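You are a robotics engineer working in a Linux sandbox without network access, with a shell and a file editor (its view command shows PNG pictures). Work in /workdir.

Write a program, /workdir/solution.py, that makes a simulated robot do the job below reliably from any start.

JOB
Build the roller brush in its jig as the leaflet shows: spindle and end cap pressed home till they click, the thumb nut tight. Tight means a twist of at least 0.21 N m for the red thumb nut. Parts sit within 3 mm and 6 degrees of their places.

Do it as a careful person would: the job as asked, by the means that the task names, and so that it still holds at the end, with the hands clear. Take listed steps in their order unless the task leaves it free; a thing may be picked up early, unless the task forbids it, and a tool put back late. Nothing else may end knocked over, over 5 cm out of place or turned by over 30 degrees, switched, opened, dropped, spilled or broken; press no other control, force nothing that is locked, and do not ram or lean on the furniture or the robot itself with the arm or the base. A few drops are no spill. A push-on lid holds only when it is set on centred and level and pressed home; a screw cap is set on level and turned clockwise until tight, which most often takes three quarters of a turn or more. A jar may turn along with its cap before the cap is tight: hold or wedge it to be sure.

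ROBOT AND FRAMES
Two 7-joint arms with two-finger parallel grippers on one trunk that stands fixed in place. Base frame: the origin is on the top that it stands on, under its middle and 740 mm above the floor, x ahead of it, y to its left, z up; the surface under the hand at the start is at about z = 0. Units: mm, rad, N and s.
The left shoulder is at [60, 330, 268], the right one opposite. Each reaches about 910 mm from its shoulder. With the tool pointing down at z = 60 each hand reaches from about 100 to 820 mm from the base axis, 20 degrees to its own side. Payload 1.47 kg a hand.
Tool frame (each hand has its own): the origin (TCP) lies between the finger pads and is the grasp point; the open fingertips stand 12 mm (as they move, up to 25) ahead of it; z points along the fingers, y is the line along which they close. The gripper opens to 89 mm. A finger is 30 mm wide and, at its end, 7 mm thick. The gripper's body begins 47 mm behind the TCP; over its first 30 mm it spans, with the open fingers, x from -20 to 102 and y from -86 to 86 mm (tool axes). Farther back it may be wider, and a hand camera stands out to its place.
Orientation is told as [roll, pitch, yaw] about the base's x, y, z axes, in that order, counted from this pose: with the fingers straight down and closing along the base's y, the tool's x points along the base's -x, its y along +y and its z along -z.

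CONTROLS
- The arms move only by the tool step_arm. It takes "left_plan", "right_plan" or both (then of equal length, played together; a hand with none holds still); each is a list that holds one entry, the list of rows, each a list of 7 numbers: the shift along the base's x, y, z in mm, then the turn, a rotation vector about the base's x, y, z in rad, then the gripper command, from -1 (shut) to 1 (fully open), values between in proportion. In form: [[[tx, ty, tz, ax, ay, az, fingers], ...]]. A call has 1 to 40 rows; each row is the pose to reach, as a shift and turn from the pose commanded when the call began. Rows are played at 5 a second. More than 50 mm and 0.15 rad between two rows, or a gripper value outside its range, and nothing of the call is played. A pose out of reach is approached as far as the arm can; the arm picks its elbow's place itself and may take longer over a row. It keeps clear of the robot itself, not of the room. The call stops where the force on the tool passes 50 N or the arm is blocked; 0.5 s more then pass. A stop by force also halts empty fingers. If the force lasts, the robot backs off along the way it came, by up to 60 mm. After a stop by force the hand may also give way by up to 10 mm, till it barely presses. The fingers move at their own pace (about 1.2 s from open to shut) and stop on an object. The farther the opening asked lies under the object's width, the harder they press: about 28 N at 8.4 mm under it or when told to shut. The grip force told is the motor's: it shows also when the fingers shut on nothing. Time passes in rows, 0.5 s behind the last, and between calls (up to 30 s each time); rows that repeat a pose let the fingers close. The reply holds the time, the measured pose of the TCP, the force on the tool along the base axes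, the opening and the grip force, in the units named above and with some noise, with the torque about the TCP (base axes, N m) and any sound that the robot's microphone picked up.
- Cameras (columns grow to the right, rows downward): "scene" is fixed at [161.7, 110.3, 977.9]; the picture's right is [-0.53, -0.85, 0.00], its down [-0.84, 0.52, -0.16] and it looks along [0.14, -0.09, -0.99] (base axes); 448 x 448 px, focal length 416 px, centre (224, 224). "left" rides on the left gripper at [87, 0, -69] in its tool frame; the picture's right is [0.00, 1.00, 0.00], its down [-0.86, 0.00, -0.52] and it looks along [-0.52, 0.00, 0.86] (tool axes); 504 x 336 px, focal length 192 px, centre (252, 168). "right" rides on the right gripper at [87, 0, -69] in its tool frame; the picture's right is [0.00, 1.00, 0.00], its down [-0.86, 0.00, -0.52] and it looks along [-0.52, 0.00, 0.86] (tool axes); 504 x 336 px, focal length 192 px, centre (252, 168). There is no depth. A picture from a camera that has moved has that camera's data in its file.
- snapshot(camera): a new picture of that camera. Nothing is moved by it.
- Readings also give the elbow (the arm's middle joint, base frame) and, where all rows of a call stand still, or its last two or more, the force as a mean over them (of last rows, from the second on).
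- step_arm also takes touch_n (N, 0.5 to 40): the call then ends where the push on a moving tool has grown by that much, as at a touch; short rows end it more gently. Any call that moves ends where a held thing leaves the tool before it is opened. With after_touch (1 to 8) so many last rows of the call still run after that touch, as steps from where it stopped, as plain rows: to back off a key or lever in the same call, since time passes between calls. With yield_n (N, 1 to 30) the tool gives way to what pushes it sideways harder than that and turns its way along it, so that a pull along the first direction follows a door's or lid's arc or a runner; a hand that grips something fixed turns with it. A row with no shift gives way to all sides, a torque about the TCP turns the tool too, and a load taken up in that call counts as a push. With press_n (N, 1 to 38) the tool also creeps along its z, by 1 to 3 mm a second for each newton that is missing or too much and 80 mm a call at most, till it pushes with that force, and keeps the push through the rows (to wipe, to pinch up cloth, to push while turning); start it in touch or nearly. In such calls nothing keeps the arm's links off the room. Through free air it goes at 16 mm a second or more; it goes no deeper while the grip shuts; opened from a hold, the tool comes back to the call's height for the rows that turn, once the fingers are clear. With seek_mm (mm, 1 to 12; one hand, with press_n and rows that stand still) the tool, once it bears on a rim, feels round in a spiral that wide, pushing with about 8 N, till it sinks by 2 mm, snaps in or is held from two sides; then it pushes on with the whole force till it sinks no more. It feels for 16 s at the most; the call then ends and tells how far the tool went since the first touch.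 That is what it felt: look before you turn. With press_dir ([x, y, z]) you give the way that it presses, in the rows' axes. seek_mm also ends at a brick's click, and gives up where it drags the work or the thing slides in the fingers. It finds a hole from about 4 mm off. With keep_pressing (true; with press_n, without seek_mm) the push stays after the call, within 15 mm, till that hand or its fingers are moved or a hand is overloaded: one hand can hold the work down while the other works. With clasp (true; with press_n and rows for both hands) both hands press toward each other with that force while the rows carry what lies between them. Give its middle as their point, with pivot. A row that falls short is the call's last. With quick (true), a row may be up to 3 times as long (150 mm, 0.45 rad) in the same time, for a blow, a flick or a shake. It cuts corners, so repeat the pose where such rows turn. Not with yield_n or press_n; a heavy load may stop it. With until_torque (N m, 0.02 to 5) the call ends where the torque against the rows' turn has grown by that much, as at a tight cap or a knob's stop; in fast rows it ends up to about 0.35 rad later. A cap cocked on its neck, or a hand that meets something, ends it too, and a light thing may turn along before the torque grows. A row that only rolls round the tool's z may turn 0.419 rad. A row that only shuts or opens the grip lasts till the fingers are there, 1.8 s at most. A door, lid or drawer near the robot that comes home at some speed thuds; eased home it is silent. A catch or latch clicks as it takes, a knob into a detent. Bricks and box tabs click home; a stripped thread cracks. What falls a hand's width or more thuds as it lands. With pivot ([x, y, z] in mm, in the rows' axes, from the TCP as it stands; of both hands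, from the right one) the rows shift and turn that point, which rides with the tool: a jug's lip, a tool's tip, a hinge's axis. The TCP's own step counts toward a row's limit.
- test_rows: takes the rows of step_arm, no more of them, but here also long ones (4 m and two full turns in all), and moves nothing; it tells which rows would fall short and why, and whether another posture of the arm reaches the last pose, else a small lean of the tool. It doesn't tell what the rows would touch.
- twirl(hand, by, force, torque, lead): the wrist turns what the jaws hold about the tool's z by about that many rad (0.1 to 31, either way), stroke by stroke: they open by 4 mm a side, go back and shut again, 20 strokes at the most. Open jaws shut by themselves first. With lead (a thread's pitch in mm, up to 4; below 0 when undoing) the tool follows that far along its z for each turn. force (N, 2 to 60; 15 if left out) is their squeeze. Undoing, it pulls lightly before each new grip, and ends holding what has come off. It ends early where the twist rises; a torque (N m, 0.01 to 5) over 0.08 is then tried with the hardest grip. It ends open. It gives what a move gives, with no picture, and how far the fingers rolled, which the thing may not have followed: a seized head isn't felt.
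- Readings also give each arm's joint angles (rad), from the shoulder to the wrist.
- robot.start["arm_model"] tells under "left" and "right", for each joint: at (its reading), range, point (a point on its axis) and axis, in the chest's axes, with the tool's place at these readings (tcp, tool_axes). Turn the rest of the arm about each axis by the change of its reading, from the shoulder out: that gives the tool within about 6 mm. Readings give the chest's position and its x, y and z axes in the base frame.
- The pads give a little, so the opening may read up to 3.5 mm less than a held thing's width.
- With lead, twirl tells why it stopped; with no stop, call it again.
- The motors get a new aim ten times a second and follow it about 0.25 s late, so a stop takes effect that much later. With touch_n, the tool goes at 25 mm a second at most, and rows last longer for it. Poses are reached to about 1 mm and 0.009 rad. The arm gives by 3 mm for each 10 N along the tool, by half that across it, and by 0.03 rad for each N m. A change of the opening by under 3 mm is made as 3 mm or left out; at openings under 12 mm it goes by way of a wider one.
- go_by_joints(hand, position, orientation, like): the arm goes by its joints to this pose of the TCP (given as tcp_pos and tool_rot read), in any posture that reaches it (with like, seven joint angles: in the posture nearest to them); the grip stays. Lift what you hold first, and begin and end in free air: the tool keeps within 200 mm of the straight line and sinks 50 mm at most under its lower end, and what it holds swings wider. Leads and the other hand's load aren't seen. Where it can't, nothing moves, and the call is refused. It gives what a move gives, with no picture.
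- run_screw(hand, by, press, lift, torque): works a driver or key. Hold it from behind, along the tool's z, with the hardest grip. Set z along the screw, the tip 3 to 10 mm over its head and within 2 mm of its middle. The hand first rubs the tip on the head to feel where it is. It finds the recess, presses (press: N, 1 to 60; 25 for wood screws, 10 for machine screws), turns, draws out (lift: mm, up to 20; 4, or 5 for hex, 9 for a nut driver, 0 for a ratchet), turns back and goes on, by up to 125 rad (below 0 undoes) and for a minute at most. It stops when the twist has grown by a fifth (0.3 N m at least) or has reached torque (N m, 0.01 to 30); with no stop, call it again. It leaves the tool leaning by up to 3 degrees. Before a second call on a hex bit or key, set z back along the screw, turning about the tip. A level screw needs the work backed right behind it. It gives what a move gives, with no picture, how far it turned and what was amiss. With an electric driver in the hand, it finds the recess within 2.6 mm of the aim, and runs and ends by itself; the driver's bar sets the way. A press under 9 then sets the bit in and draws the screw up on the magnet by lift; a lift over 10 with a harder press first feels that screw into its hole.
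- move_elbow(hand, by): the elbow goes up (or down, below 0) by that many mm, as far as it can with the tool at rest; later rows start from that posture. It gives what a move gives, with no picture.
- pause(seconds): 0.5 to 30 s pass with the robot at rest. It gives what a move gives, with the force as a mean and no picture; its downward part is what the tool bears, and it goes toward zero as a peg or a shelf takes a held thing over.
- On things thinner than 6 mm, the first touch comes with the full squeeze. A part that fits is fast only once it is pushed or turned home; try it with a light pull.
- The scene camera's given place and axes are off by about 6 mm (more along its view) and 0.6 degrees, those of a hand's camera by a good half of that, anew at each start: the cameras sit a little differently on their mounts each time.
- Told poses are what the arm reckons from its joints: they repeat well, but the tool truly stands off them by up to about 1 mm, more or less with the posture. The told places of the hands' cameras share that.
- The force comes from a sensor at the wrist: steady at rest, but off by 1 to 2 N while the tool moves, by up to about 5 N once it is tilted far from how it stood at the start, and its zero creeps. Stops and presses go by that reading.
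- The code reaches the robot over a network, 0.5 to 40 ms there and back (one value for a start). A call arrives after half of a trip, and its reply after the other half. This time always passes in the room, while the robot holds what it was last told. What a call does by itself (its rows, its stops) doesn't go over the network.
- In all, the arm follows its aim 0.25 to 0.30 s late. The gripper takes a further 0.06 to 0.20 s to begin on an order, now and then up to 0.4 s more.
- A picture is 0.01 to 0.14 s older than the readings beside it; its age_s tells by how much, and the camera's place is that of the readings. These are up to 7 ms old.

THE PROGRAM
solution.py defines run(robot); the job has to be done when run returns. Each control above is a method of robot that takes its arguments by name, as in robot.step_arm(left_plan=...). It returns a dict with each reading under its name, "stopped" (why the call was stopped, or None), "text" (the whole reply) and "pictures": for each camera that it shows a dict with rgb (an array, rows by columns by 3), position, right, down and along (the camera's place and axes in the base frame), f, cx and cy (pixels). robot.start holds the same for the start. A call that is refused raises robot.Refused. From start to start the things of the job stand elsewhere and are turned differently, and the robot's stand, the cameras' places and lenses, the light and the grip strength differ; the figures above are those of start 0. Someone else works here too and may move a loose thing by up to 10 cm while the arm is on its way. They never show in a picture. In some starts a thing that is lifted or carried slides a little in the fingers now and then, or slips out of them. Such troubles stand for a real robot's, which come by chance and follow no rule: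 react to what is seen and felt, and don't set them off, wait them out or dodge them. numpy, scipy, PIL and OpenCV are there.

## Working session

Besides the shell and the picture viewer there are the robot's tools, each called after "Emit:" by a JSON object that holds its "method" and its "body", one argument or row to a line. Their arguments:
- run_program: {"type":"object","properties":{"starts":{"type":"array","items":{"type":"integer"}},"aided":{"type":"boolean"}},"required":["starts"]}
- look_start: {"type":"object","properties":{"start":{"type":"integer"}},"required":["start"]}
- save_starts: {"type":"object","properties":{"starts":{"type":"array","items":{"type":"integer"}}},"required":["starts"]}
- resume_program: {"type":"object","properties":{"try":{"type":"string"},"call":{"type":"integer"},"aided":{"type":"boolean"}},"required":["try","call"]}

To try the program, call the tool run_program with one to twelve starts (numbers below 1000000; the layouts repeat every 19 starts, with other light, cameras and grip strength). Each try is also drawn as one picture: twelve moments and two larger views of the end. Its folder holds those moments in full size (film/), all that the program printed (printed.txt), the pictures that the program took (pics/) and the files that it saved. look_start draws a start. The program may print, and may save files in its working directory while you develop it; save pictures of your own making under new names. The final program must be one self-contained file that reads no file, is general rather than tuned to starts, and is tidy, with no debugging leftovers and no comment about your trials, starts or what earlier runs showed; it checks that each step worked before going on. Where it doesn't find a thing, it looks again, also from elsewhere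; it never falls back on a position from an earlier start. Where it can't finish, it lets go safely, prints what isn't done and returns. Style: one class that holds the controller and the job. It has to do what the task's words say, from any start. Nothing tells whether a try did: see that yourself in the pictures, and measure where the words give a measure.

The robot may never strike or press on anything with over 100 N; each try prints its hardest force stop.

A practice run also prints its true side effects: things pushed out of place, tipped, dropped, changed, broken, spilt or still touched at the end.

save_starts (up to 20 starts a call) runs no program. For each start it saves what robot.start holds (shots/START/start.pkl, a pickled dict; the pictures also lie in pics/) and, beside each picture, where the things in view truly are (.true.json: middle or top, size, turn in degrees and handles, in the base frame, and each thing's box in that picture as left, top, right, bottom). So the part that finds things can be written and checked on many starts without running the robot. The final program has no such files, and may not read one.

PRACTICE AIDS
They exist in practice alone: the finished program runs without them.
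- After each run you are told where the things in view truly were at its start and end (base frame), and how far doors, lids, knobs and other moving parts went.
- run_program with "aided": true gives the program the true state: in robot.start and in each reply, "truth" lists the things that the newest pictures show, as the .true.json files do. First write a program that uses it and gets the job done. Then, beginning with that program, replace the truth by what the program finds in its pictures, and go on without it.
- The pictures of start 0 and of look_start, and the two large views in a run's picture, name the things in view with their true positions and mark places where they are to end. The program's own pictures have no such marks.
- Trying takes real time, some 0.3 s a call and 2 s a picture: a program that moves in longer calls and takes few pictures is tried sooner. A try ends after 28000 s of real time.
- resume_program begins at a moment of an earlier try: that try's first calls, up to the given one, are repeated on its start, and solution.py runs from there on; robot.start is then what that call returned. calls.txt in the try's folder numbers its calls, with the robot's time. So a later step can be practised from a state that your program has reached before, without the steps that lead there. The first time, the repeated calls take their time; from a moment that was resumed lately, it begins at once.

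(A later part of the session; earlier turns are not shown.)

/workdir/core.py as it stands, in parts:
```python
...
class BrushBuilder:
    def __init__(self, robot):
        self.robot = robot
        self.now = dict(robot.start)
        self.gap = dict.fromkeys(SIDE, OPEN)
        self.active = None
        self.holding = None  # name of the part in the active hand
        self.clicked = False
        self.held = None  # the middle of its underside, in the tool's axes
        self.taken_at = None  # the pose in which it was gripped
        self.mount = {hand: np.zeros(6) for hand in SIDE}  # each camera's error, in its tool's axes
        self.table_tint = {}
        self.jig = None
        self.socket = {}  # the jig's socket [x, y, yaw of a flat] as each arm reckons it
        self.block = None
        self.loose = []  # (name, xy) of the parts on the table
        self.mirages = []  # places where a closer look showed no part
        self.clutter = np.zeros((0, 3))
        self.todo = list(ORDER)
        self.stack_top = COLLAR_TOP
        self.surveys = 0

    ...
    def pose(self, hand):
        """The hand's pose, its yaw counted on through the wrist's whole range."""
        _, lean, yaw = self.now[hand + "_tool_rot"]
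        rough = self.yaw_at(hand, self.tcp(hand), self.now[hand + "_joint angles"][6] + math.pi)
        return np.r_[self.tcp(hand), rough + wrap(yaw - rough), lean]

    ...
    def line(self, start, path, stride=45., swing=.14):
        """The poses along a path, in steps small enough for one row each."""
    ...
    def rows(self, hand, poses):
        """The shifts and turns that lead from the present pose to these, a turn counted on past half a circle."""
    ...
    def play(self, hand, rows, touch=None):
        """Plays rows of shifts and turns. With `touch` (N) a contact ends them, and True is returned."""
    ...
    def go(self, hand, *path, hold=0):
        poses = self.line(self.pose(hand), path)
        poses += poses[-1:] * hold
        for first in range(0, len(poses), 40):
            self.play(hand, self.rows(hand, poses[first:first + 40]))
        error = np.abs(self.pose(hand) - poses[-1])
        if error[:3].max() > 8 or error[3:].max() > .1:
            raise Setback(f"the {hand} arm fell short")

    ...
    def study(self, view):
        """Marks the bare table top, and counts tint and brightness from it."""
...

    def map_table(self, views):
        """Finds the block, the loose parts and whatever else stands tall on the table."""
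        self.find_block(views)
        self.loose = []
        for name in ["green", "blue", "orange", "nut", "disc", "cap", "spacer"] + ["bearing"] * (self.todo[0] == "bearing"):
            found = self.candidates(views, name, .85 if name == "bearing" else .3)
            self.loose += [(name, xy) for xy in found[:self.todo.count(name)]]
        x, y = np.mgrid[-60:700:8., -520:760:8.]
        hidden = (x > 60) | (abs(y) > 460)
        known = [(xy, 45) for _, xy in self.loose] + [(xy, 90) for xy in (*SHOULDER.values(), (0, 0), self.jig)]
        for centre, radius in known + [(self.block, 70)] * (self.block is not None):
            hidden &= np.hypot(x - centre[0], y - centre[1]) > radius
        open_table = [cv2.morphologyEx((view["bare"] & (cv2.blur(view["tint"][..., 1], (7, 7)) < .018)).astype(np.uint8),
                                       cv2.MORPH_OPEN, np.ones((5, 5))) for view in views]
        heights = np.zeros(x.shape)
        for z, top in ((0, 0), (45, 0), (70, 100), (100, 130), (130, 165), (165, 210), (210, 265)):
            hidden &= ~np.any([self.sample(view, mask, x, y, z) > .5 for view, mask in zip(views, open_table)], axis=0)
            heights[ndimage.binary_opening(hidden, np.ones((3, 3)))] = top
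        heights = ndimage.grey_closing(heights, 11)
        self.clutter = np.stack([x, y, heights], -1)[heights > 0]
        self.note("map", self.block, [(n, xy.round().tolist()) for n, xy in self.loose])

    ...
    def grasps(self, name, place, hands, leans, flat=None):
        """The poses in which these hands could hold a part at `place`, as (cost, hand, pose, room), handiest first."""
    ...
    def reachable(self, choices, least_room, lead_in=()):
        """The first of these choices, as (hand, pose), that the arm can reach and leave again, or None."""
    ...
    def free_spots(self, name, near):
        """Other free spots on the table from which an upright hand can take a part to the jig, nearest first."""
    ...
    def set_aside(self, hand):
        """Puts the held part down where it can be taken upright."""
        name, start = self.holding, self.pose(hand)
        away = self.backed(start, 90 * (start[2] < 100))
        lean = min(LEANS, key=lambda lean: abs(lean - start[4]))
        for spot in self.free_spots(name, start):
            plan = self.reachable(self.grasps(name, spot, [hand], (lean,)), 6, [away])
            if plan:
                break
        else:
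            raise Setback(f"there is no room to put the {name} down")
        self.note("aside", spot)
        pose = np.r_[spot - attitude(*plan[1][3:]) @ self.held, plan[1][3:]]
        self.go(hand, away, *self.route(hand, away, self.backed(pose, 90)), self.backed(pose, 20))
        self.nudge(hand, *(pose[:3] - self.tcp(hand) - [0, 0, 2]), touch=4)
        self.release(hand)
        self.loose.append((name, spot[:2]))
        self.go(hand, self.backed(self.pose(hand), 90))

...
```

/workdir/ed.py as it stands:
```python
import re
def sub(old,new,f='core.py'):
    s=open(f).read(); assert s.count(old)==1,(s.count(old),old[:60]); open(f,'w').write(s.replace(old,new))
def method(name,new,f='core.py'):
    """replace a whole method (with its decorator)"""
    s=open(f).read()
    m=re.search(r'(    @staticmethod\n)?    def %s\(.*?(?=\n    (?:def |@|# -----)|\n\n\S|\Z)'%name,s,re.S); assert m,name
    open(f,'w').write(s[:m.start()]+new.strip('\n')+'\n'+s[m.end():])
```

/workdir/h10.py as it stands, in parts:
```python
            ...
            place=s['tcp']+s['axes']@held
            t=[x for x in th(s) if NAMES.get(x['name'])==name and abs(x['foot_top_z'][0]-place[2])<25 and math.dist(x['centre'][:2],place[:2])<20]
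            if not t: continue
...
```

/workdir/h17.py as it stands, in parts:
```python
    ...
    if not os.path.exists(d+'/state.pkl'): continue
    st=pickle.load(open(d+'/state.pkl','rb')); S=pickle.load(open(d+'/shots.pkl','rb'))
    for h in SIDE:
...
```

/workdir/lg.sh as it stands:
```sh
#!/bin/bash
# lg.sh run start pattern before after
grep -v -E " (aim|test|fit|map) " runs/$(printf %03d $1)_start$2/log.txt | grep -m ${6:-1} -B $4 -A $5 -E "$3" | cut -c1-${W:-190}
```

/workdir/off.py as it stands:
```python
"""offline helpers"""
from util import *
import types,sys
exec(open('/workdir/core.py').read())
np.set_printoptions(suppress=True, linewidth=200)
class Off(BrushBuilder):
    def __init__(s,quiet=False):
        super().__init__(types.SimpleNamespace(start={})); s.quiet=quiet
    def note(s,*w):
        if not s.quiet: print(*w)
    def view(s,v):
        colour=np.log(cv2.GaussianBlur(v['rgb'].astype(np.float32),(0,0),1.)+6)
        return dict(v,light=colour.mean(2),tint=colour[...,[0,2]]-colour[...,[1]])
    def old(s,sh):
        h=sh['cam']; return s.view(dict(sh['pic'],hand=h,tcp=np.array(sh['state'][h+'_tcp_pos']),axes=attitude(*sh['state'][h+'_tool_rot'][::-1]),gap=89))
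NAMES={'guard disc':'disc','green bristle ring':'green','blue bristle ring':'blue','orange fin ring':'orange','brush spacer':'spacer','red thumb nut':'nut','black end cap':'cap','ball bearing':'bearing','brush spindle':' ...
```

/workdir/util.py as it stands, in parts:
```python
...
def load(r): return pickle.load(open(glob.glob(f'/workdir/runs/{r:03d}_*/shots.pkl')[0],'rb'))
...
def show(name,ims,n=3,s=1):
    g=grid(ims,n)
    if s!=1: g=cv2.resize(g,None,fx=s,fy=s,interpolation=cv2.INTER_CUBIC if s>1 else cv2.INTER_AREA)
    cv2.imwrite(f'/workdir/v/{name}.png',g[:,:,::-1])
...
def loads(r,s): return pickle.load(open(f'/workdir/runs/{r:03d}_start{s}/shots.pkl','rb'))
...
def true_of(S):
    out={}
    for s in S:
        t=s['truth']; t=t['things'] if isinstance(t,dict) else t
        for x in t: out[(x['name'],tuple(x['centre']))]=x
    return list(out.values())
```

Emit:
{"method": "run_program", "body": {
  "starts": [20,23,24,28,30,36],
  "aided": true
}}

```text
start 20: the program ran to its end; ended at 771 s after 433 calls; force stops 1, the hardest at 50 N; side effects: none; picture: runs/023_start20/film.png
truly, at the start (base frame, mm): guard disc middle [269.0, 216.0, 4.0], turned 66.0 degrees; green bristle ring middle [37.0, 203.0, 10.0], turned -142.0 degrees; brush spacer middle [445.0, -161.0, 5.0], turned 17.0 degrees; blue bristle ring middle [185.0, 312.0, 10.0], turned -96.0 degrees; brush spacer middle [155.0, 224.0, 5.0], turned 139.0 degrees; orange fin ring middle [396.0, 195.0, 10.0], turned -1.0 degrees; brush spacer middle [233.0, 36.0, 5.0], turned -124.0 degrees; blue bristle ring middle [391.0, 401.0, 10.0], turned 94.0 degrees; brush spacer middle [264.0, -81.0, 5.0], turned -117.0 degrees; green bristle ring middle [303.0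, 372.0, 10.0], turned -11.0 degrees; guard disc middle [416.0, 54.0, 4.0], turned 47.0 degrees; ball bearing middle [353.0, -33.0, 40.0], turned -92.0 degrees; brush spindle middle [350.0, -93.0, 112.0], turned -92.0 degrees; red thumb nut middle [99.0, 112.0, 6.0], turned 10.0 degrees; black end cap middle [205.0, -51.0, 10.0], turned 79.0 degrees; roller brush leaflet middle [600.0, 32.0, 133.0], turned -93.0 degrees
truly, at the end (base frame, mm): guard disc middle [310.0, 110.0, 39.0], turned 62.0 degrees; green bristle ring middle [310.0, 110.0, 173.0], turned 150.0 degrees; brush spacer middle [310.0, 110.0, 158.0], turned 95.0 degrees; blue bristle ring middle [310.0, 110.0, 83.0], turned -87.0 degrees; orange fin ring middle [310.0, 110.0, 113.0], turned -30.0 degrees; blue bristle ring middle [310.0, 110.0, 143.0], turned 90.0 degrees; green bristle ring middle [310.0, 110.0, 53.0], turned -30.0 degrees; guard disc middle [310.0, 110.0, 187.0], turned 39.0 degrees; ball bearing middle [310.0, 110.0, 206.0], turned -94.0 degrees; brush spindle middle [310.0, 110.0, 114.0], turned -90.0 degrees; red thumb nut middle [310.0, 110.0, 197.0], turned -25.0 degrees; black end cap middle [310.0, 110.0, 215.0], turned 68.0 degrees; blue bottle middle [290.0, -340.0, 61.0], turned -90.0 degrees; green bottle middle [370.0, -340.0, 61.0], turned -90.0 degrees; dip tube middle [358.0, -250.0, 71.0], turned -90.0 degrees; yellow bottle middle [450.0, -340.0, 61.0], turned -90.0 degrees
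Setback: the fingers didn't close on the blue.
Setback: row 1 steps farther than a row can; nothing moved.
DONE

start 23: the program ran to its end; ended at 753 s after 401 calls; force stops 1, the hardest at 50 N; side effects: none; picture: runs/023_start23/film.png
truly, at the start (base frame, mm): guard disc middle [391.0, 324.0, 4.0], turned -33.0 degrees; green bristle ring middle [61.0, 76.0, 10.0], turned 180.0 degrees; brush spacer middle [154.0, 193.0, 5.0], turned -177.0 degrees; blue bristle ring middle [201.0, 483.0, 10.0], turned 49.0 degrees; brush spacer middle [210.0, 291.0, 5.0], turned -19.0 degrees; orange fin ring middle [480.0, 431.0, 10.0], turned -157.0 degrees; brush spacer middle [79.0, 170.0, 5.0], turned 149.0 degrees; blue bristle ring middle [172.0, 87.0, 10.0], turned 93.0 degrees; brush spacer middle [132.0, 0.0, 5.0], turned -4.0 degrees; green bristle ring middle [217.0, 392.0, 10.0], turned -31.0 degrees; guard disc middle [343.0, 74.0, 4.0], turned -11.0 degrees; ball bearing middle [323.0, -23.0, 40.0], turned -93.0 degrees; brush spindle middle [320.0, -83.0, 112.0], turned -93.0 degrees; red thumb nut middle [371.0, 199.0, 6.0], turned 30.0 degrees; black end cap middle [314.0, 159.0, 10.0], turned -91.0 degrees; dip tube middle [422.0, -200.0, 71.0], turned -90.0 degrees
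truly, at the end (base frame, mm): guard disc middle [260.0, 160.0, 187.0], turned -33.0 degrees; green bristle ring middle [260.0, 160.0, 53.0], turned -90.0 degrees; blue bristle ring middle [260.0, 160.0, 143.0], turned 30.0 degrees; orange fin ring middle [260.0, 160.0, 113.0], turned -150.0 degrees; blue bristle ring middle [260.0, 160.0, 83.0], turned 90.0 degrees; green bristle ring middle [260.0, 160.0, 173.0], turned -90.0 degrees; guard disc middle [260.0, 160.0, 39.0], turned -44.0 degrees; red thumb nut middle [260.0, 160.0, 197.0], turned -6.0 degrees; black end cap middle [260.0, 160.0, 215.0], turned -55.0 degrees; sprayer leaflet middle [569.0, -500.0, 133.0], turned -90.0 degrees; yellow bottle middle [400.0, -290.0, 61.0], turned -90.0 degrees; dip tube middle [308.0, -200.0, 71.0], turned -90.0 degrees; dip tube middle [365.0, -200.0, 71.0], turned -90.0 degrees; blue neck ring middle [155.0, -404.0, 5.0], turned -90.0 degrees; dip tube middle [422.0, -200.0, 71.0], turned -90.0 degrees; peg board middle [310.0, -745.0, 26.0], turned -90.0 degrees
DONE

start 24: the program ran to its end; ended at 812 s after 419 calls; force stops 0; side effects: none; picture: runs/023_start24/film.png
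truly, at the start (base frame, mm): guard disc middle [421.0, 442.0, 4.0], turned 151.0 degrees; green bristle ring middle [304.0, 458.0, 10.0], turned -169.0 degrees; brush spacer middle [322.0, 71.0, 5.0], turned 97.0 degrees; blue bristle ring middle [99.0, 167.0, 10.0], turned 12.0 degrees; brush spacer middle [296.0, -11.0, 5.0], turned 178.0 degrees; orange fin ring middle [346.0, 188.0, 10.0], turned 22.0 degrees; brush spacer middle [342.0, 284.0, 5.0], turned -118.0 degrees; blue bristle ring middle [206.0, 256.0, 10.0], turned -122.0 degrees; brush spacer middle [118.0, -37.0, 5.0], turned 70.0 degrees; green bristle ring middle [231.0, 24.0, 10.0], turned 81.0 degrees; ball bearing middle [370.0, -5.0, 40.0], turned -90.0 degrees; brush spindle middle [370.0, -65.0, 112.0], turned -90.0 degrees; red thumb nut middle [119.0, 58.0, 6.0], turned 120.0 degrees; black end cap middle [164.0, -189.0, 10.0], turned 121.0 degrees; dip tube middle [422.0, -200.0, 71.0], turned -90.0 degrees; sprayer leaflet middle [569.0, -500.0, 133.0], turned -90.0 degrees
truly, at the end (base frame, mm): guard disc middle [260.0, 160.0, 39.0], turned 149.0 degrees; green bristle ring middle [260.0, 160.0, 173.0], turned -151.0 degrees; blue bristle ring middle [260.0, 160.0, 83.0], turned 27.0 degrees; orange fin ring middle [260.0, 160.0, 113.0], turned 30.0 degrees; blue bristle ring middle [260.0, 160.0, 143.0], turned -153.0 degrees; green bristle ring middle [260.0, 160.0, 53.0], turned 90.0 degrees; guard disc middle [260.0, 160.0, 187.0], turned -19.0 degrees; red thumb nut middle [260.0, 160.0, 197.0], turned 111.0 degrees; black end cap middle [260.0, 160.0, 215.0], turned 103.0 degrees; sprayer leaflet middle [569.0, -500.0, 133.0], turned -90.0 degrees; green bottle middle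 [320.0, -290.0, 61.0], turned -90.0 degrees; yellow bottle middle [400.0, -290.0, 61.0], turned -90.0 degrees; blue bottle middle [240.0, -290.0, 61.0], turned -90.0 degrees; dip tube middle [308.0, -200.0, 71.0], turned -90.0 degrees; dip tube middle [365.0, -200.0, 71.0], turned -90.0 degrees; blue neck ring middle [155.0, -404.0, 5.0], turned -90.0 degrees
Setback: something is in the way of the blue.
DONE

start 28: the program ran to its end; ended at 720 s after 385 calls; force stops 1, the hardest at 50 N; side effects: none; picture: runs/023_start28/film.png
truly, at the start (base frame, mm): guard disc middle [321.0, 521.0, 4.0], turned 153.0 degrees; brush spacer middle [417.0, 79.0, 5.0], turned -146.0 degrees; blue bristle ring middle [197.0, 474.0, 10.0], turned 178.0 degrees; brush spacer middle [32.0, 148.0, 5.0], turned 180.0 degrees; orange fin ring middle [340.0, 434.0, 10.0], turned 173.0 degrees; brush spacer middle [283.0, -126.0, 5.0], turned 152.0 degrees; blue bristle ring middle [342.0, 174.0, 10.0], turned -5.0 degrees; brush spacer middle [150.0, 41.0, 5.0], turned -90.0 degrees; green bristle ring middle [320.0, 276.0, 10.0], turned -150.0 degrees; guard disc middle [202.0, -85.0, 4.0], turned -159.0 degrees; ball bearing middle [370.0, -5.0, 40.0], turned -90.0 degrees; brush spindle middle [370.0, -65.0, 112.0], turned -90.0 degrees; red thumb nut middle [273.0, -24.0, 6.0], turned 134.0 degrees; black end cap middle [212.0, 25.0, 10.0], turned -180.0 degrees; dip tube middle [422.0, -200.0, 71.0], turned -90.0 degrees; sprayer leaflet middle [569.0, -500.0, 133.0], turned -90.0 degrees
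truly, at the end (base frame, mm): guard disc middle [260.0, 160.0, 187.0], turned 152.0 degrees; green bristle ring middle [260.0, 160.0, 173.0], turned -91.0 degrees; blue bristle ring middle [260.0, 160.0, 143.0], turned 149.0 degrees; orange fin ring middle [260.0, 160.0, 113.0], turned 149.0 degrees; blue bristle ring middle [260.0, 160.0, 83.0], turned -30.0 degrees; green bristle ring middle [260.0, 160.0, 53.0], turned -147.0 degrees; guard disc middle [260.0, 160.0, 39.0], turned -140.0 degrees; red thumb nut middle [260.0, 160.0, 197.0], turned 83.0 degrees; black end cap middle [260.0, 160.0, 215.0], turned -171.0 degrees; sprayer leaflet middle [569.0, -500.0, 133.0], turned -90.0 degrees; green bottle middle [320.0, -290.0, 61.0], turned -90.0 degrees; yellow bottle middle [400.0, -290.0, 61.0], turned -90.0 degrees; blue bottle middle [240.0, -290.0, 61.0], turned -90.0 degrees; dip tube middle [308.0, -203.0, 71.0], turned -89.0 degrees; dip tube middle [365.0, -202.0, 71.0], turned -89.0 degrees; blue neck ring middle [155.0, -404.0, 5.0], turned -90.0 degrees
Setback: the left arm stopped: stopped in row 2 (left hand): the force on the tool passed its limit at 50 N (the readings are from after the stop); the commanded pose is now the measured one.
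DONE

start 30: the program ran to its end; ended at 718 s after 367 calls; force stops 0; side effects: none; picture: runs/023_start30/film.png
truly, at the start (base frame, mm): guard disc middle [400.0, 60.0, 4.0], turned 79.0 degrees; green bristle ring middle [324.0, 281.0, 10.0], turned 65.0 degrees; brush spacer middle [68.0, -241.0, 5.0], turned -147.0 degrees; blue bristle ring middle [23.0, 183.0, 10.0], turned 2.0 degrees; brush spacer middle [261.0, -142.0, 5.0], turned -36.0 degrees; orange fin ring middle [327.0, 423.0, 10.0], turned -7.0 degrees; brush spacer middle [433.0, -237.0, 5.0], turned -82.0 degrees; blue bristle ring middle [218.0, 109.0, 10.0], turned 123.0 degrees; brush spacer middle [116.0, 60.0, 5.0], turned -26.0 degrees; green bristle ring middle [359.0, 173.0, 10.0], turned 173.0 degrees; guard disc middle [327.0, -63.0, 4.0], turned -24.0 degrees; ball bearing middle [420.0, -105.0, 40.0], turned -90.0 degrees; brush spindle middle [420.0, -165.0, 112.0], turned -90.0 degrees; red thumb nut middle [206.0, -169.0, 6.0], turned -149.0 degrees; black end cap middle [321.0, -189.0, 10.0], turned -84.0 degrees; dip tube middle [472.0, -300.0, 71.0], turned -90.0 degrees
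truly, at the end (base frame, mm): guard disc middle [310.0, 60.0, 39.0], turned 80.0 degrees; green bristle ring middle [310.0, 60.0, 173.0], turned 89.0 degrees; blue bristle ring middle [310.0, 60.0, 143.0], turned 88.0 degrees; orange fin ring middle [310.0, 60.0, 113.0], turned -30.0 degrees; blue bristle ring middle [310.0, 60.0, 83.0], turned 150.0 degrees; green bristle ring middle [310.0, 60.0, 53.0], turned 148.0 degrees; guard disc middle [310.0, 60.0, 187.0], turned -25.0 degrees; ball bearing middle [310.0, 60.0, 206.0], turned -89.0 degrees; brush spindle middle [310.0, 60.0, 114.0], turned -90.0 degrees; red thumb nut middle [310.0, 60.0, 197.0], turned 169.0 degrees; black end cap middle [310.0, 60.0, 215.0], turned -78.0 degrees; green bottle middle [370.0, -390.0, 61.0], turned -90.0 degrees; blue bottle middle [290.0, -390.0, 61.0], turned -90.0 degrees; dip tube middle [358.0, -300.0, 71.0], turned -90.0 degrees; dip tube middle [415.0, -300.0, 71.0], turned -90.0 degrees; yellow bottle middle [450.0, -390.0, 61.0], turned -90.0 degrees
DONE

start 36: the program ran to its end; ended at 730 s after 408 calls; force stops 0; side effects: none; picture: runs/023_start36/film.png
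truly, at the start (base frame, mm): guard disc middle [340.0, 302.0, 4.0], turned 46.0 degrees; green bristle ring middle [143.0, 68.0, 10.0], turned -52.0 degrees; brush spacer middle [460.0, 23.0, 5.0], turned -158.0 degrees; blue bristle ring middle [51.0, 143.0, 10.0], turned -124.0 degrees; brush spacer middle [270.0, -285.0, 5.0], turned -155.0 degrees; orange fin ring middle [431.0, 158.0, 10.0], turned -113.0 degrees; brush spacer middle [346.0, -280.0, 5.0], turned 47.0 degrees; blue bristle ring middle [234.0, -149.0, 10.0], turned 91.0 degrees; brush spacer middle [246.0, -59.0, 5.0], turned 8.0 degrees; green bristle ring middle [262.0, 126.0, 10.0], turned -138.0 degrees; guard disc middle [133.0, -86.0, 4.0], turned -114.0 degrees; ball bearing middle [453.0, -139.0, 40.0], turned -87.0 degrees; brush spindle middle [456.0, -199.0, 112.0], turned -87.0 degrees; red thumb nut middle [328.0, 57.0, 6.0], turned -3.0 degrees; black end cap middle [157.0, -188.0, 10.0], turned -34.0 degrees; spindle block middle [455.0, -174.0, 21.0], turned -87.0 degrees
truly, at the end (base frame, mm): guard disc middle [310.0, -40.0, 187.0], turned 45.0 degrees; green bristle ring middle [310.0, -40.0, 173.0], turned -91.0 degrees; blue bristle ring middle [310.0, -40.0, 143.0], turned -93.0 degrees; orange fin ring middle [310.0, -40.0, 113.0], turned -91.0 degrees; blue bristle ring middle [310.0, -40.0, 83.0], turned 88.0 degrees; green bristle ring middle [310.0, -40.0, 53.0], turned -150.0 degrees; guard disc middle [310.0, -40.0, 39.0], turned -113.0 degrees; red thumb nut middle [310.0, -40.0, 197.0], turned -62.0 degrees; black end cap middle [310.0, -40.0, 215.0], turned -29.0 degrees; dip tube middle [358.0, -400.0, 71.0], turned -90.0 degrees; dip tube middle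 [415.0, -400.0, 71.0], turned -90.0 degrees; blue bottle middle [290.0, -490.0, 61.0], turned -90.0 degrees; green bottle middle [370.0, -490.0, 61.0], turned -90.0 degrees; dip tube middle [472.0, -400.0, 71.0], turned -90.0 degrees; tube stand middle [415.0, -400.0, 61.0], turned -90.0 degrees; yellow bottle middle [450.0, -490.0, 61.0], turned -90.0 degrees
Setback: the fingers didn't close on the spacer.
DONE
```

```bash
cd /workdir; W=230 ./lg.sh 23 20 "SETBACK row" 8 3 1; echo ....; W=260 ./lg.sh 23 28 "SETBACK" 10 6 1; echo ....; W=230 ./lg.sh 23 24 "SETBACK" 14 2 1 | grep -v spots; grep -h -E "elbow raised| foot |fingers (l|r)|calibrated" runs/023_*/log.txt | cut -c1-140
```

```text
 401.4 released spacer [309.2 109.3 181.2] []
 403.0 shows spacer 153 0.95
 403.0 plan left [ 41.62 198.68  30.37  -0.75   0.8 ] turn 1.0 room 13.9 cost 5.7
 406.8 spots green [(0.97, [35.0, 205.0])]
 410.9 gripped green 52.8 [-17.84  -0.05  25.69] [ 40.2  200.2   30.7   -0.75   0.8 ]
 410.9 plan left [170.47 114.4   30.37   4.8    0.8 ] turn 5.9 room 12.4 cost 7.5
 410.9 aside [170. 120.   0.]
 420.5 ELBOW left [-237.   343.9  284. ] [154.    76.1  290.1    3.44   0.8 ] [0.197, -1.609, 1.025, 2.505, 0.459, 1.477, 0.972]
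 420.5 SETBACK row 1 steps farther than a row can; nothing moved
 420.5 TEXT 6, -0.5, -0.2] | right_torque: [0.07, 0.1, -0.01] | right_grip_width: 43.9 | right_grasp_force: 0.1 | right_joint angles: [-2.138, 1.162, 2.354, 2.129, -0.764, 1.922, -1.632] | right_elbow: [-44.8, -564.1, 418.1] | lef
 420.5 plan left [170.27  94.39  30.37   4.76   0.8 ] turn 5.9 room 11.3 cost 7.7
 420.5 aside [170. 100.   0.]
....
 318.0 plan left [230.   520.    26.4    2.01   0.  ] turn 1.2 room 12.9 cost -4.0
 321.1 spots blue [(0.97, [230.0, 520.0])]
 325.3 gripped blue 52.8 [ 0.33  0.58 26.8 ] [230.6  518.8   26.8    2.01   0.  ]
 329.2 inspect blue -0.5 52.8
 333.7 lowered blue [260.1 159.1 153.9] 154.19808196151018 [0.4, 0.9, -0.1]
 334.9 released blue [259.9 159.5 180.6] []
 336.4 shows blue 133 0.97
 336.4 plan left [ 285.   -125.     26.9     0.06    0.  ] turn 1.2 room 34.6 cost -4.0
 342.2 spots spacer [(0.76, [285.0, -125.0])]
 343.2 stopped stopped in row 2 (left hand): the force on the tool passed its limit at 50 N (the readings are from after the stop); the commanded [ 282.5 -125.3   87.7] [0.3, 0.8, 0.5] [-0.11, -0.01, 0.0]
 343.2 SETBACK the left arm stopped: stopped in row 2 (left hand): the force on the tool passed its limit at 50 N (the readings are from after the stop); the commanded pose is now the measured one
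 343.2 TEXT 854] | right_elbow: [-77.9, -494.6, 474.0] | left joints allow a turn about the tool's z of: [1.745, -5.585] | chest position: [-0.2, 0.1, 267.8] | chest axes: [[1.0, 0.0, 0.0], [0.0, 1.0, 0.0], [0.0, 0.0, 1.0]] | stops so far: 1, the hardest at 50
 373.4 spots green [(0.94, [108.0, 450.0])]
 373.4 spots blue [(0.36, [268.0, 230.0]), (0.36, [278.0, 115.0])]
 373.4 spots orange []
 373.4 spots nut [(0.83, [275.0, -22.0])]
 373.4 spots disc [(0.96, [320.0, 520.0]), (0.52, [502.0, -22.0]), (0.49, [502.0, 348.0]), (0.43, [495.0, 115.0]), (0.36, [495.0, 270.0])]
....
 356.8 ELBOW left [-37.  555.2 437.2] [311.4  360.1   56.4    1.29  -0.  ] [0.958, -1.004, -1.306, 2.899, -1.175, 1.084, -1.155]
 358.5 stopped stopped in row 1 (left hand): the force on the tool changed by as much as was asked; the commanded pose now lies on the row's line [313.  360.4  38.8] [-1.0, 0.3, 1.1] [-0.06, -0.12, -0.01]
 360.3 ELBOW left [-62.  554.1 422.1] [311.   360.9  115.4    1.29   0.  ] [0.89, -1.108, -1.051, 2.85, -0.949, 1.271, -1.225]
 364.3 ELBOW left [-57.  576.9 386. ] [244.1  550.3  339.7    1.     0.44] [0.972, -1.265, -0.935, 1.887, -0.56, 2.244, -1.934]
 366.2 elbow raised left [3.1, 347.9, 560.0] [245.2  549.6  339.3    1.     0.45]
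 379.4 ELBOW right [  12.9 -551.   462. ] [ 234.4  -260.3   340.     -0.4     0.45] [-1.922, 0.997, 2.482, 2.299, -0.122, 1.881, -1.908]
 385.1 SETBACK something is in the way of the blue
 385.1 TEXT taken
 396.0 ELBOW right [ -61.  -542.   437.9] [ 330.5 -498.6  340.    -1.2    0. ] [-2.241, 1.082, 2.354, 2.147, -0.703, 1.84, -1.707]
  18.5 fingers left [-2.2 -1.   4.6  0.   0.   0. ]
  30.1 fingers right [-1.4 -4.4  3.8  0.   0.   0. ]
  63.6 calibrated right [310.688 109.915   0.523] [-1.7633 -3.716   3.6096  0.0032 -0.0017  0.0038] [ 0.1  1.  -0.1 -0.4  0.4 -0.5 -0.2 -0. 
  93.7 calibrated left [309.799 109.772  -0.523] [-1.7465  0.2198  3.8368  0.0022  0.0025  0.0063] [ 0.2  0.2 -0.  -2.3  0.   0.5  0.3  0.8 
 114.0 foot [311.22161104 127.00985621  30.30418219] 12.0
  21.4 fingers left [-7.2 -5.   2.4  0.   0.   0. ]
  32.7 fingers right [ 0.8 -0.2 -0.2  0.   0.   0. ]
  63.1 calibrated right [260.851 160.257   0.518] [ 0.2395 -0.1004 -0.7476 -0.006   0.002   0.0088] [-0.3  1.8 -0.1 -0.1  1.1 -2.8 -1.3  1.6
  72.0 elbow raised right [-71.0, -366.0, 533.0] [ 330.5 -498.7  340.2   -1.2    0. ]
  96.3 calibrated left [259.749 160.353  -0.515] [-7.1615 -4.3579  3.1481  0.0031 -0.0044  0.0008] [ 0.5  0.6 -2.4 -2.9  0.7 -0.3  3.6  0.2 
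 133.3 foot [261.33863726 176.46947551  30.11294806] 12.0
  21.3 fingers left [-0.6 -4.4 -3.4  0.   0.   0. ]
  32.7 fingers right [1.4 1.6 1.4 0.  0.  0. ]
  66.7 calibrated right [259.924 160.015   0.522] [ 1.3708  2.0104  1.4841  0.0055 -0.      0.0012] [-0.4 -0.3  0.5 -0.2 -1.5 -0.1 -0.3  1. 
  75.7 elbow raised right [-70.1, -363.7, 533.2] [ 330.9 -499.4  339.6   -1.2    0. ]
 100.1 calibrated left [259.87  159.721  -0.521] [ 0.0888 -4.6889 -2.2114  0.0017 -0.004  -0.0072] [-1.8  0.5  0.6 -0.1 -1.5 -0.3  0.4 -1.1 
 121.6 foot [259.35828157 176.49931656  29.8       ] 11.9
 366.2 elbow raised left [3.1, 347.9, 560.0] [245.2  549.6  339.3    1.     0.45]
  21.2 fingers left [ 0.4 -0.4 -0.8  0.   0.   0. ]
  32.3 fingers right [-0.4 -1.  -2.6  0.   0.   0. ]
  65.5 calibrated right [260.395 160.317  -0.522] [-1.1268 -0.2378 -3.1602  0.0026  0.006   0.003 ] [-0.2 -0.4 -0.3  0.9  0.3 -0.8  0.3  0.4
  73.6 elbow raised right [-77.0, -387.1, 525.9] [ 330.  -499.8  339.4   -1.2   -0. ]
  97.1 calibrated left [259.708 159.704   0.521] [ 1.1296 -0.2403 -0.9331 -0.0052  0.0027  0.0049] [ 0.3 -0.  -1.   0.4  0.3 -0.1  0.1 -1.9 
 118.1 foot [260.01325911 177.14437716  30.09781406] 12.0
  17.2 fingers left [-0.4  1.8 -1.8  0.   0.   0. ]
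  28.5 fingers right [ 2.8 -2.2  1.2  0.   0.   0. ]
  62.5 calibrated right [309.558  60.106   0.52 ] [ 2.8649 -0.8925  0.7579 -0.      0.0013  0.0044] [ 0.6 -0.5  0.3 -0.7 -1.2  0.  -2.7  0.8
  92.1 calibrated left [310.432  60.054  -0.521] [-0.0015  2.7197 -1.471   0.0072  0.0031  0.0015] [-0.7  0.8  0.7  0.4  0.3 -0.1 -3.8 -0.4 
 116.0 foot [324.85173461  69.7622714   30.00432665] 12.0
  15.5 fingers left [-0.6  0.2 -2.2  0.   0.   0. ]
  27.1 fingers right [-1.8 -2.8 -2.2  0.   0.   0. ]
  60.9 calibrated right [311.538 -39.349   0.518] [-2.2831 -2.4143 -1.8853  0.0032 -0.0016 -0.0047] [ 0.4 -0.1 -0.2  0.6  1.  -1.1 -0.5 -0.6
  89.5 calibrated left [311.019 -39.484  -0.521] [-0.687   0.8735 -1.8197  0.0074  0.0025  0.0002] [-1.9  0.6  3.   0.1 -2.3  0.6 -0.7 -2.  
 130.4 foot [327.03200629 -30.80948482  29.80351515] 12.1
```

```bash
cd /workdir; cat > h20.py <<'E'
from off import *
import sys
run,s0=int(sys.argv[1]),int(sys.argv[2])
S=loads(run,s0); st=pickle.load(open(f'runs/{run:03d}_start{s0}/state.pkl','rb'))
SV=[s for s in S if s['tag']=='survey']; ims=[]
for k in range(0,min(len(SV),16),8):
    b=Off(True); b.mount=st['mount']; b.table_tint=st['table_tint']; b.jig=st['jig']
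    V=[b.study(b.view(s)) for s in SV[k:k+8]]
    if k: b.todo=b.todo[5:]
    b.map_table(V)
    # top view from picture 4
    x,y=np.mgrid[700:-60:-1.,760:-520:-1.]
    im=np.zeros(x.shape+(3,),np.uint8)
    for p in b.clutter:
        cv2.circle(im,(int(760-p[1]),int(700-p[0])),4,(int(p[2]*.9),255-int(p[2]*.9),0),-1)
    for t in true_of(S):
        c=t['centre']; 
        if t['name'] in NAMES: continue
        sz=t['size']; box=cv2.boxPoints(((760-c[1],700-c[0]),(sz[1],sz[0]),-t['yaw'])).astype(int)
        cv2.polylines(im,[box],True,(255,255,255),1); cv2.putText(im,'%s %d'%(t['name'][:6],t['foot_top_z'][1]),(int(760-c[1]),int(700-c[0])),0,.4,(255,255,0))
    ims.append(im[:,560:]); 
    if k==0: pics=[cv2.resize(s['rgb'],None,fx=1.4,fy=1.4) for s in SV[4:8]]
show('a',ims,2); show('b',pics,2)
E
python3 h20.py 23 28
```

```text
(no output)
```

View /workdir/v/a.png

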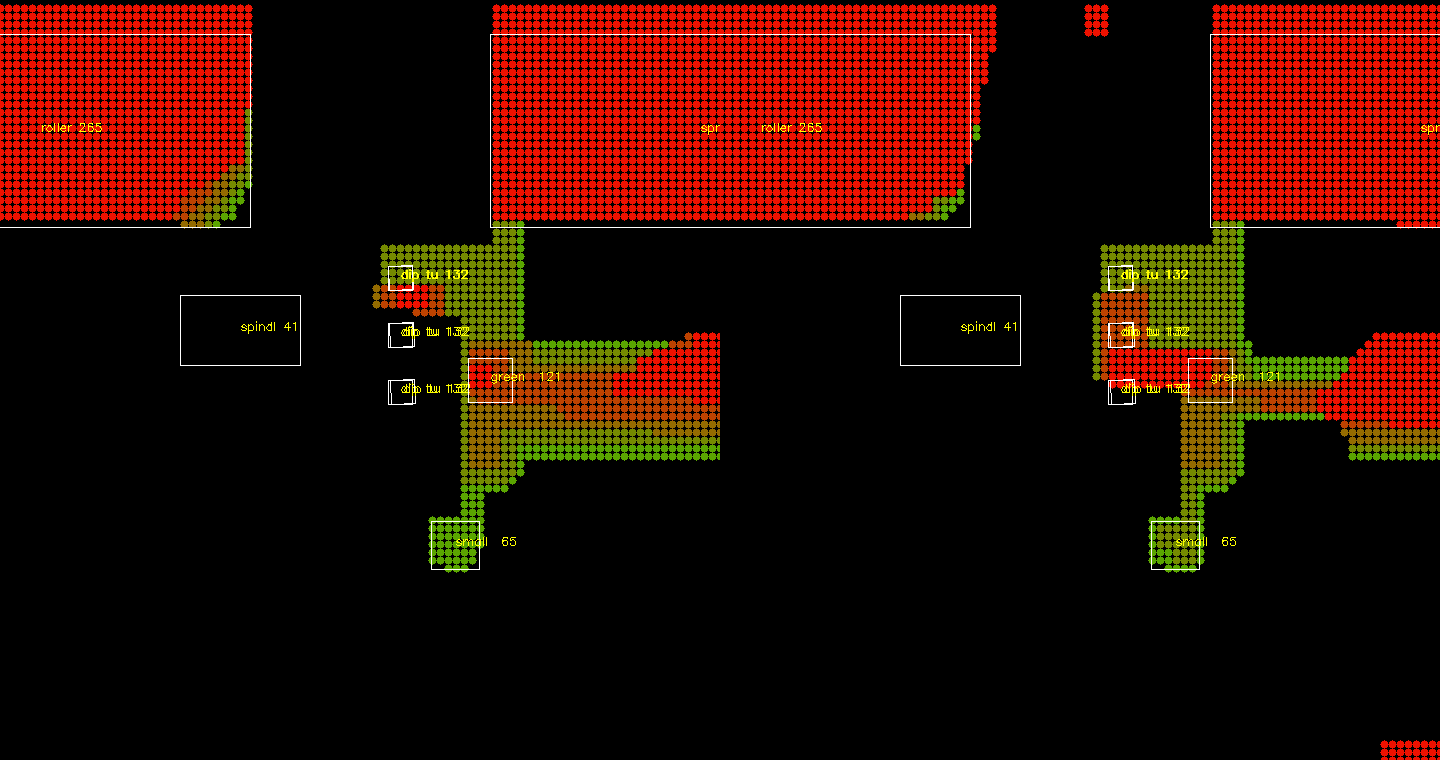

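View /workdir/v/b.png

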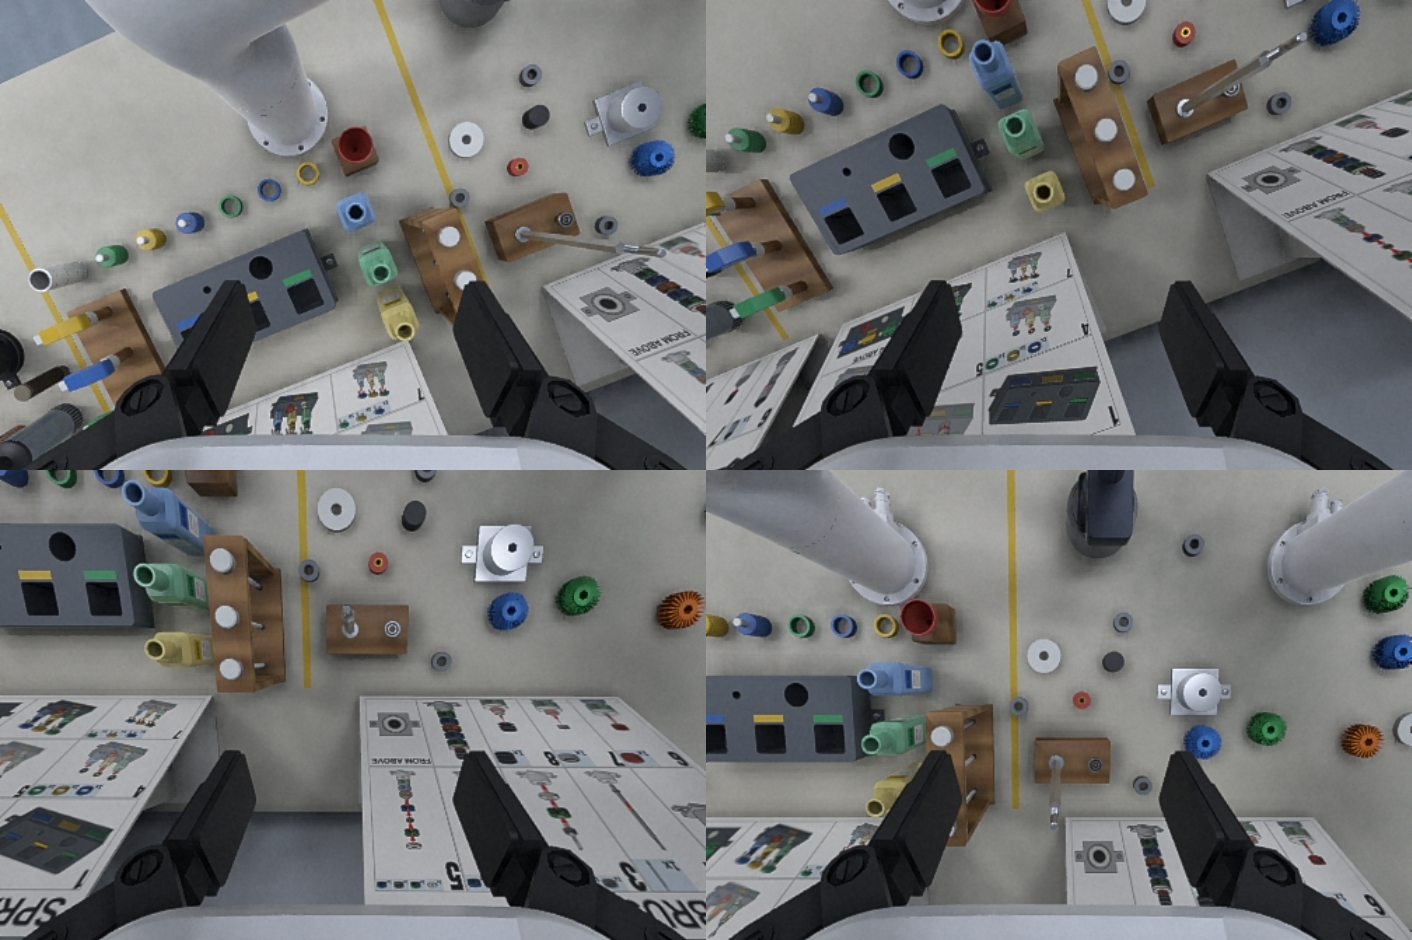

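```bash
cd /workdir; cat > h21.py <<'E'
from off import *
import os,sys
from multiprocessing import Pool
def one(d):
    st=pickle.load(open(d+'/state.pkl','rb')); S=pickle.load(open(d+'/shots.pkl','rb'))
    SV=[s for s in S if s['tag']=='survey'][:8]
    b=Off(True); b.mount=st['mount']; b.table_tint=st['table_tint']; b.jig=st['jig']
    V=[b.study(b.view(s)) for s in SV]; b.map_table(V)
    T={}
    for t in true_of(SV): T[(t['name'],tuple(np.round(np.array(t['centre'])/10)))]=t
    miss=[]; im=np.zeros((380,520,3),np.uint8)
    for p in b.clutter: cv2.circle(im,(int((520-p[1])/2),int((700-p[0])/2)),2,(int(p[2]*.9),255-int(p[2]*.9),0),-1)
    for t in T.values():
        c=t['centre']; sz=t['size']
        box=cv2.boxPoints((((520-c[1])/2,(700-c[0])/2),(sz[1]/2,sz[0]/2),-t['yaw'])).astype(int); cv2.polylines(im,[box],True,(80,160,255) if t['name'] in NAMES else (255,255,255),1)
        if t['name'] in NAMES or t['foot_top_z'][1]<55 or c[1]<-420 or 'leaflet' in t['name']: continue
        near=b.clutter[np.hypot(*(b.clutter[:,:2]-c[:2]).T)<12]; top=near[:,2].max(initial=0)
        if top<t['foot_top_z'][1]-10: miss.append('%s%s %d/%d'%(t['name'][:5],c[:2],top,t['foot_top_z'][1]))
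    cv2.putText(im,d[5:],(5,370),0,.5,(255,255,0))
    return d[5:],miss,im
ds=[d for d in sorted(glob.glob('runs/02[123]_start*')) if os.path.exists(d+'/state.pkl')]
with Pool(4) as p: R=p.map(one,ds)
for d,m,_ in R: print(d,m)
show('a',[r[2] for r in R][-20:],5,.75)
E
nproc; time python3 h21.py
```

```text
2
021_start0 []
021_start1 []
021_start10 ['dip t[408.0, -350.0] 0/132']
021_start11 []
021_start12 []
021_start13 ['dip t[358.0, -400.0] 0/132']
021_start14 []
021_start17 []
021_start2 []
021_start4 ['dip t[308.0, -200.0] 0/132']
021_start8 ['dip t[408.0, -150.0] 0/132']
021_start9 ['dip t[308.0, -200.0] 0/132']
022_start20 []
022_start22 ['dip t[408.0, -200.0] 0/132']
022_start23 ['dip t[308.0, -200.0] 0/132']
022_start24 ['dip t[308.0, -200.0] 0/132']
022_start25 ['dip t[408.0, -250.0] 0/132', 'dip t[465.0, -250.0] 0/132']
022_start28 ['dip t[308.0, -200.0] 0/132', 'dip t[422.0, -200.0] 0/132']
022_start29 []
022_start30 []
022_start34 []
022_start35 ['dip t[408.0, -200.0] 0/132']
022_start36 []
022_start37 []
023_start20 []
023_start23 []
023_start24 []
023_start28 ['dip t[308.0, -200.0] 0/132']
023_start30 []
023_start36 []
real	1m24.599s
user	2m30.583s
sys	0m15.520s
```

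```bash
cd /workdir; cat > e5.py <<'E'
from ed import *
sub('''        open_table = [cv2.morphologyEx((view["bare"] & (cv2.blur(view["tint"][..., 1], (7, 7)) < .018)).astype(np.uint8),
                                       cv2.MORPH_OPEN, np.ones((5, 5))) for view in views]
''','''        open_table = [self.open_table(view) for view in views]
''')
sub('''    def map_table(self, views):''','''    @staticmethod
    def open_table(view):
        """The wide stretches of bare table top; a small patch of its colour may be something white."""
        bare = view["bare"] & (cv2.blur(view["tint"][..., 1], (7, 7)) < .018)
        patches, _ = ndimage.label(ndimage.binary_opening(bare, np.ones((5, 5))))
        return (patches > 0) & (np.bincount(patches.ravel())[patches] > 500)

    def map_table(self, views):''')
sub('''        for first in range(0, len(poses), 40):
            self.play(hand, self.rows(hand, poses[first:first + 40]))
        error = np.abs(self.pose(hand) - poses[-1])
''','''        while poses:
            poses = self.line(self.pose(hand), poses)
            self.play(hand, self.rows(hand, poses[:40]))
            poses = poses[40:]
        error = np.abs(self.pose(hand) - path[-1])
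''')
sub('''        for spot in self.free_spots(name, start):
            plan = self.reachable(self.grasps(name, spot, [hand], (lean,)), 6, [away])
''','''        for spot in self.free_spots(name, start):
            choices = [choice for choice in self.grasps(name, spot, [hand], (lean,)) if abs(choice[2][3] - start[3]) < 2.6]
            plan = self.reachable(choices, 6, [away])
''')
E
python3 e5.py; time python3 h21.py
```

```text
021_start0 []
021_start1 []
021_start10 []
021_start11 []
021_start12 []
021_start13 []
021_start14 []
021_start17 []
021_start2 []
021_start4 []
021_start8 []
021_start9 []
022_start20 []
022_start22 []
022_start23 []
022_start24 []
022_start25 ['dip t[408.0, -250.0] 0/132', 'dip t[465.0, -250.0] 0/132']
022_start28 []
022_start29 []
022_start30 []
022_start34 []
022_start35 []
022_start36 []
022_start37 []
023_start20 []
023_start23 []
023_start24 []
023_start28 []
023_start30 []
023_start36 []
real	1m31.261s
user	2m39.632s
sys	0m18.447s
```

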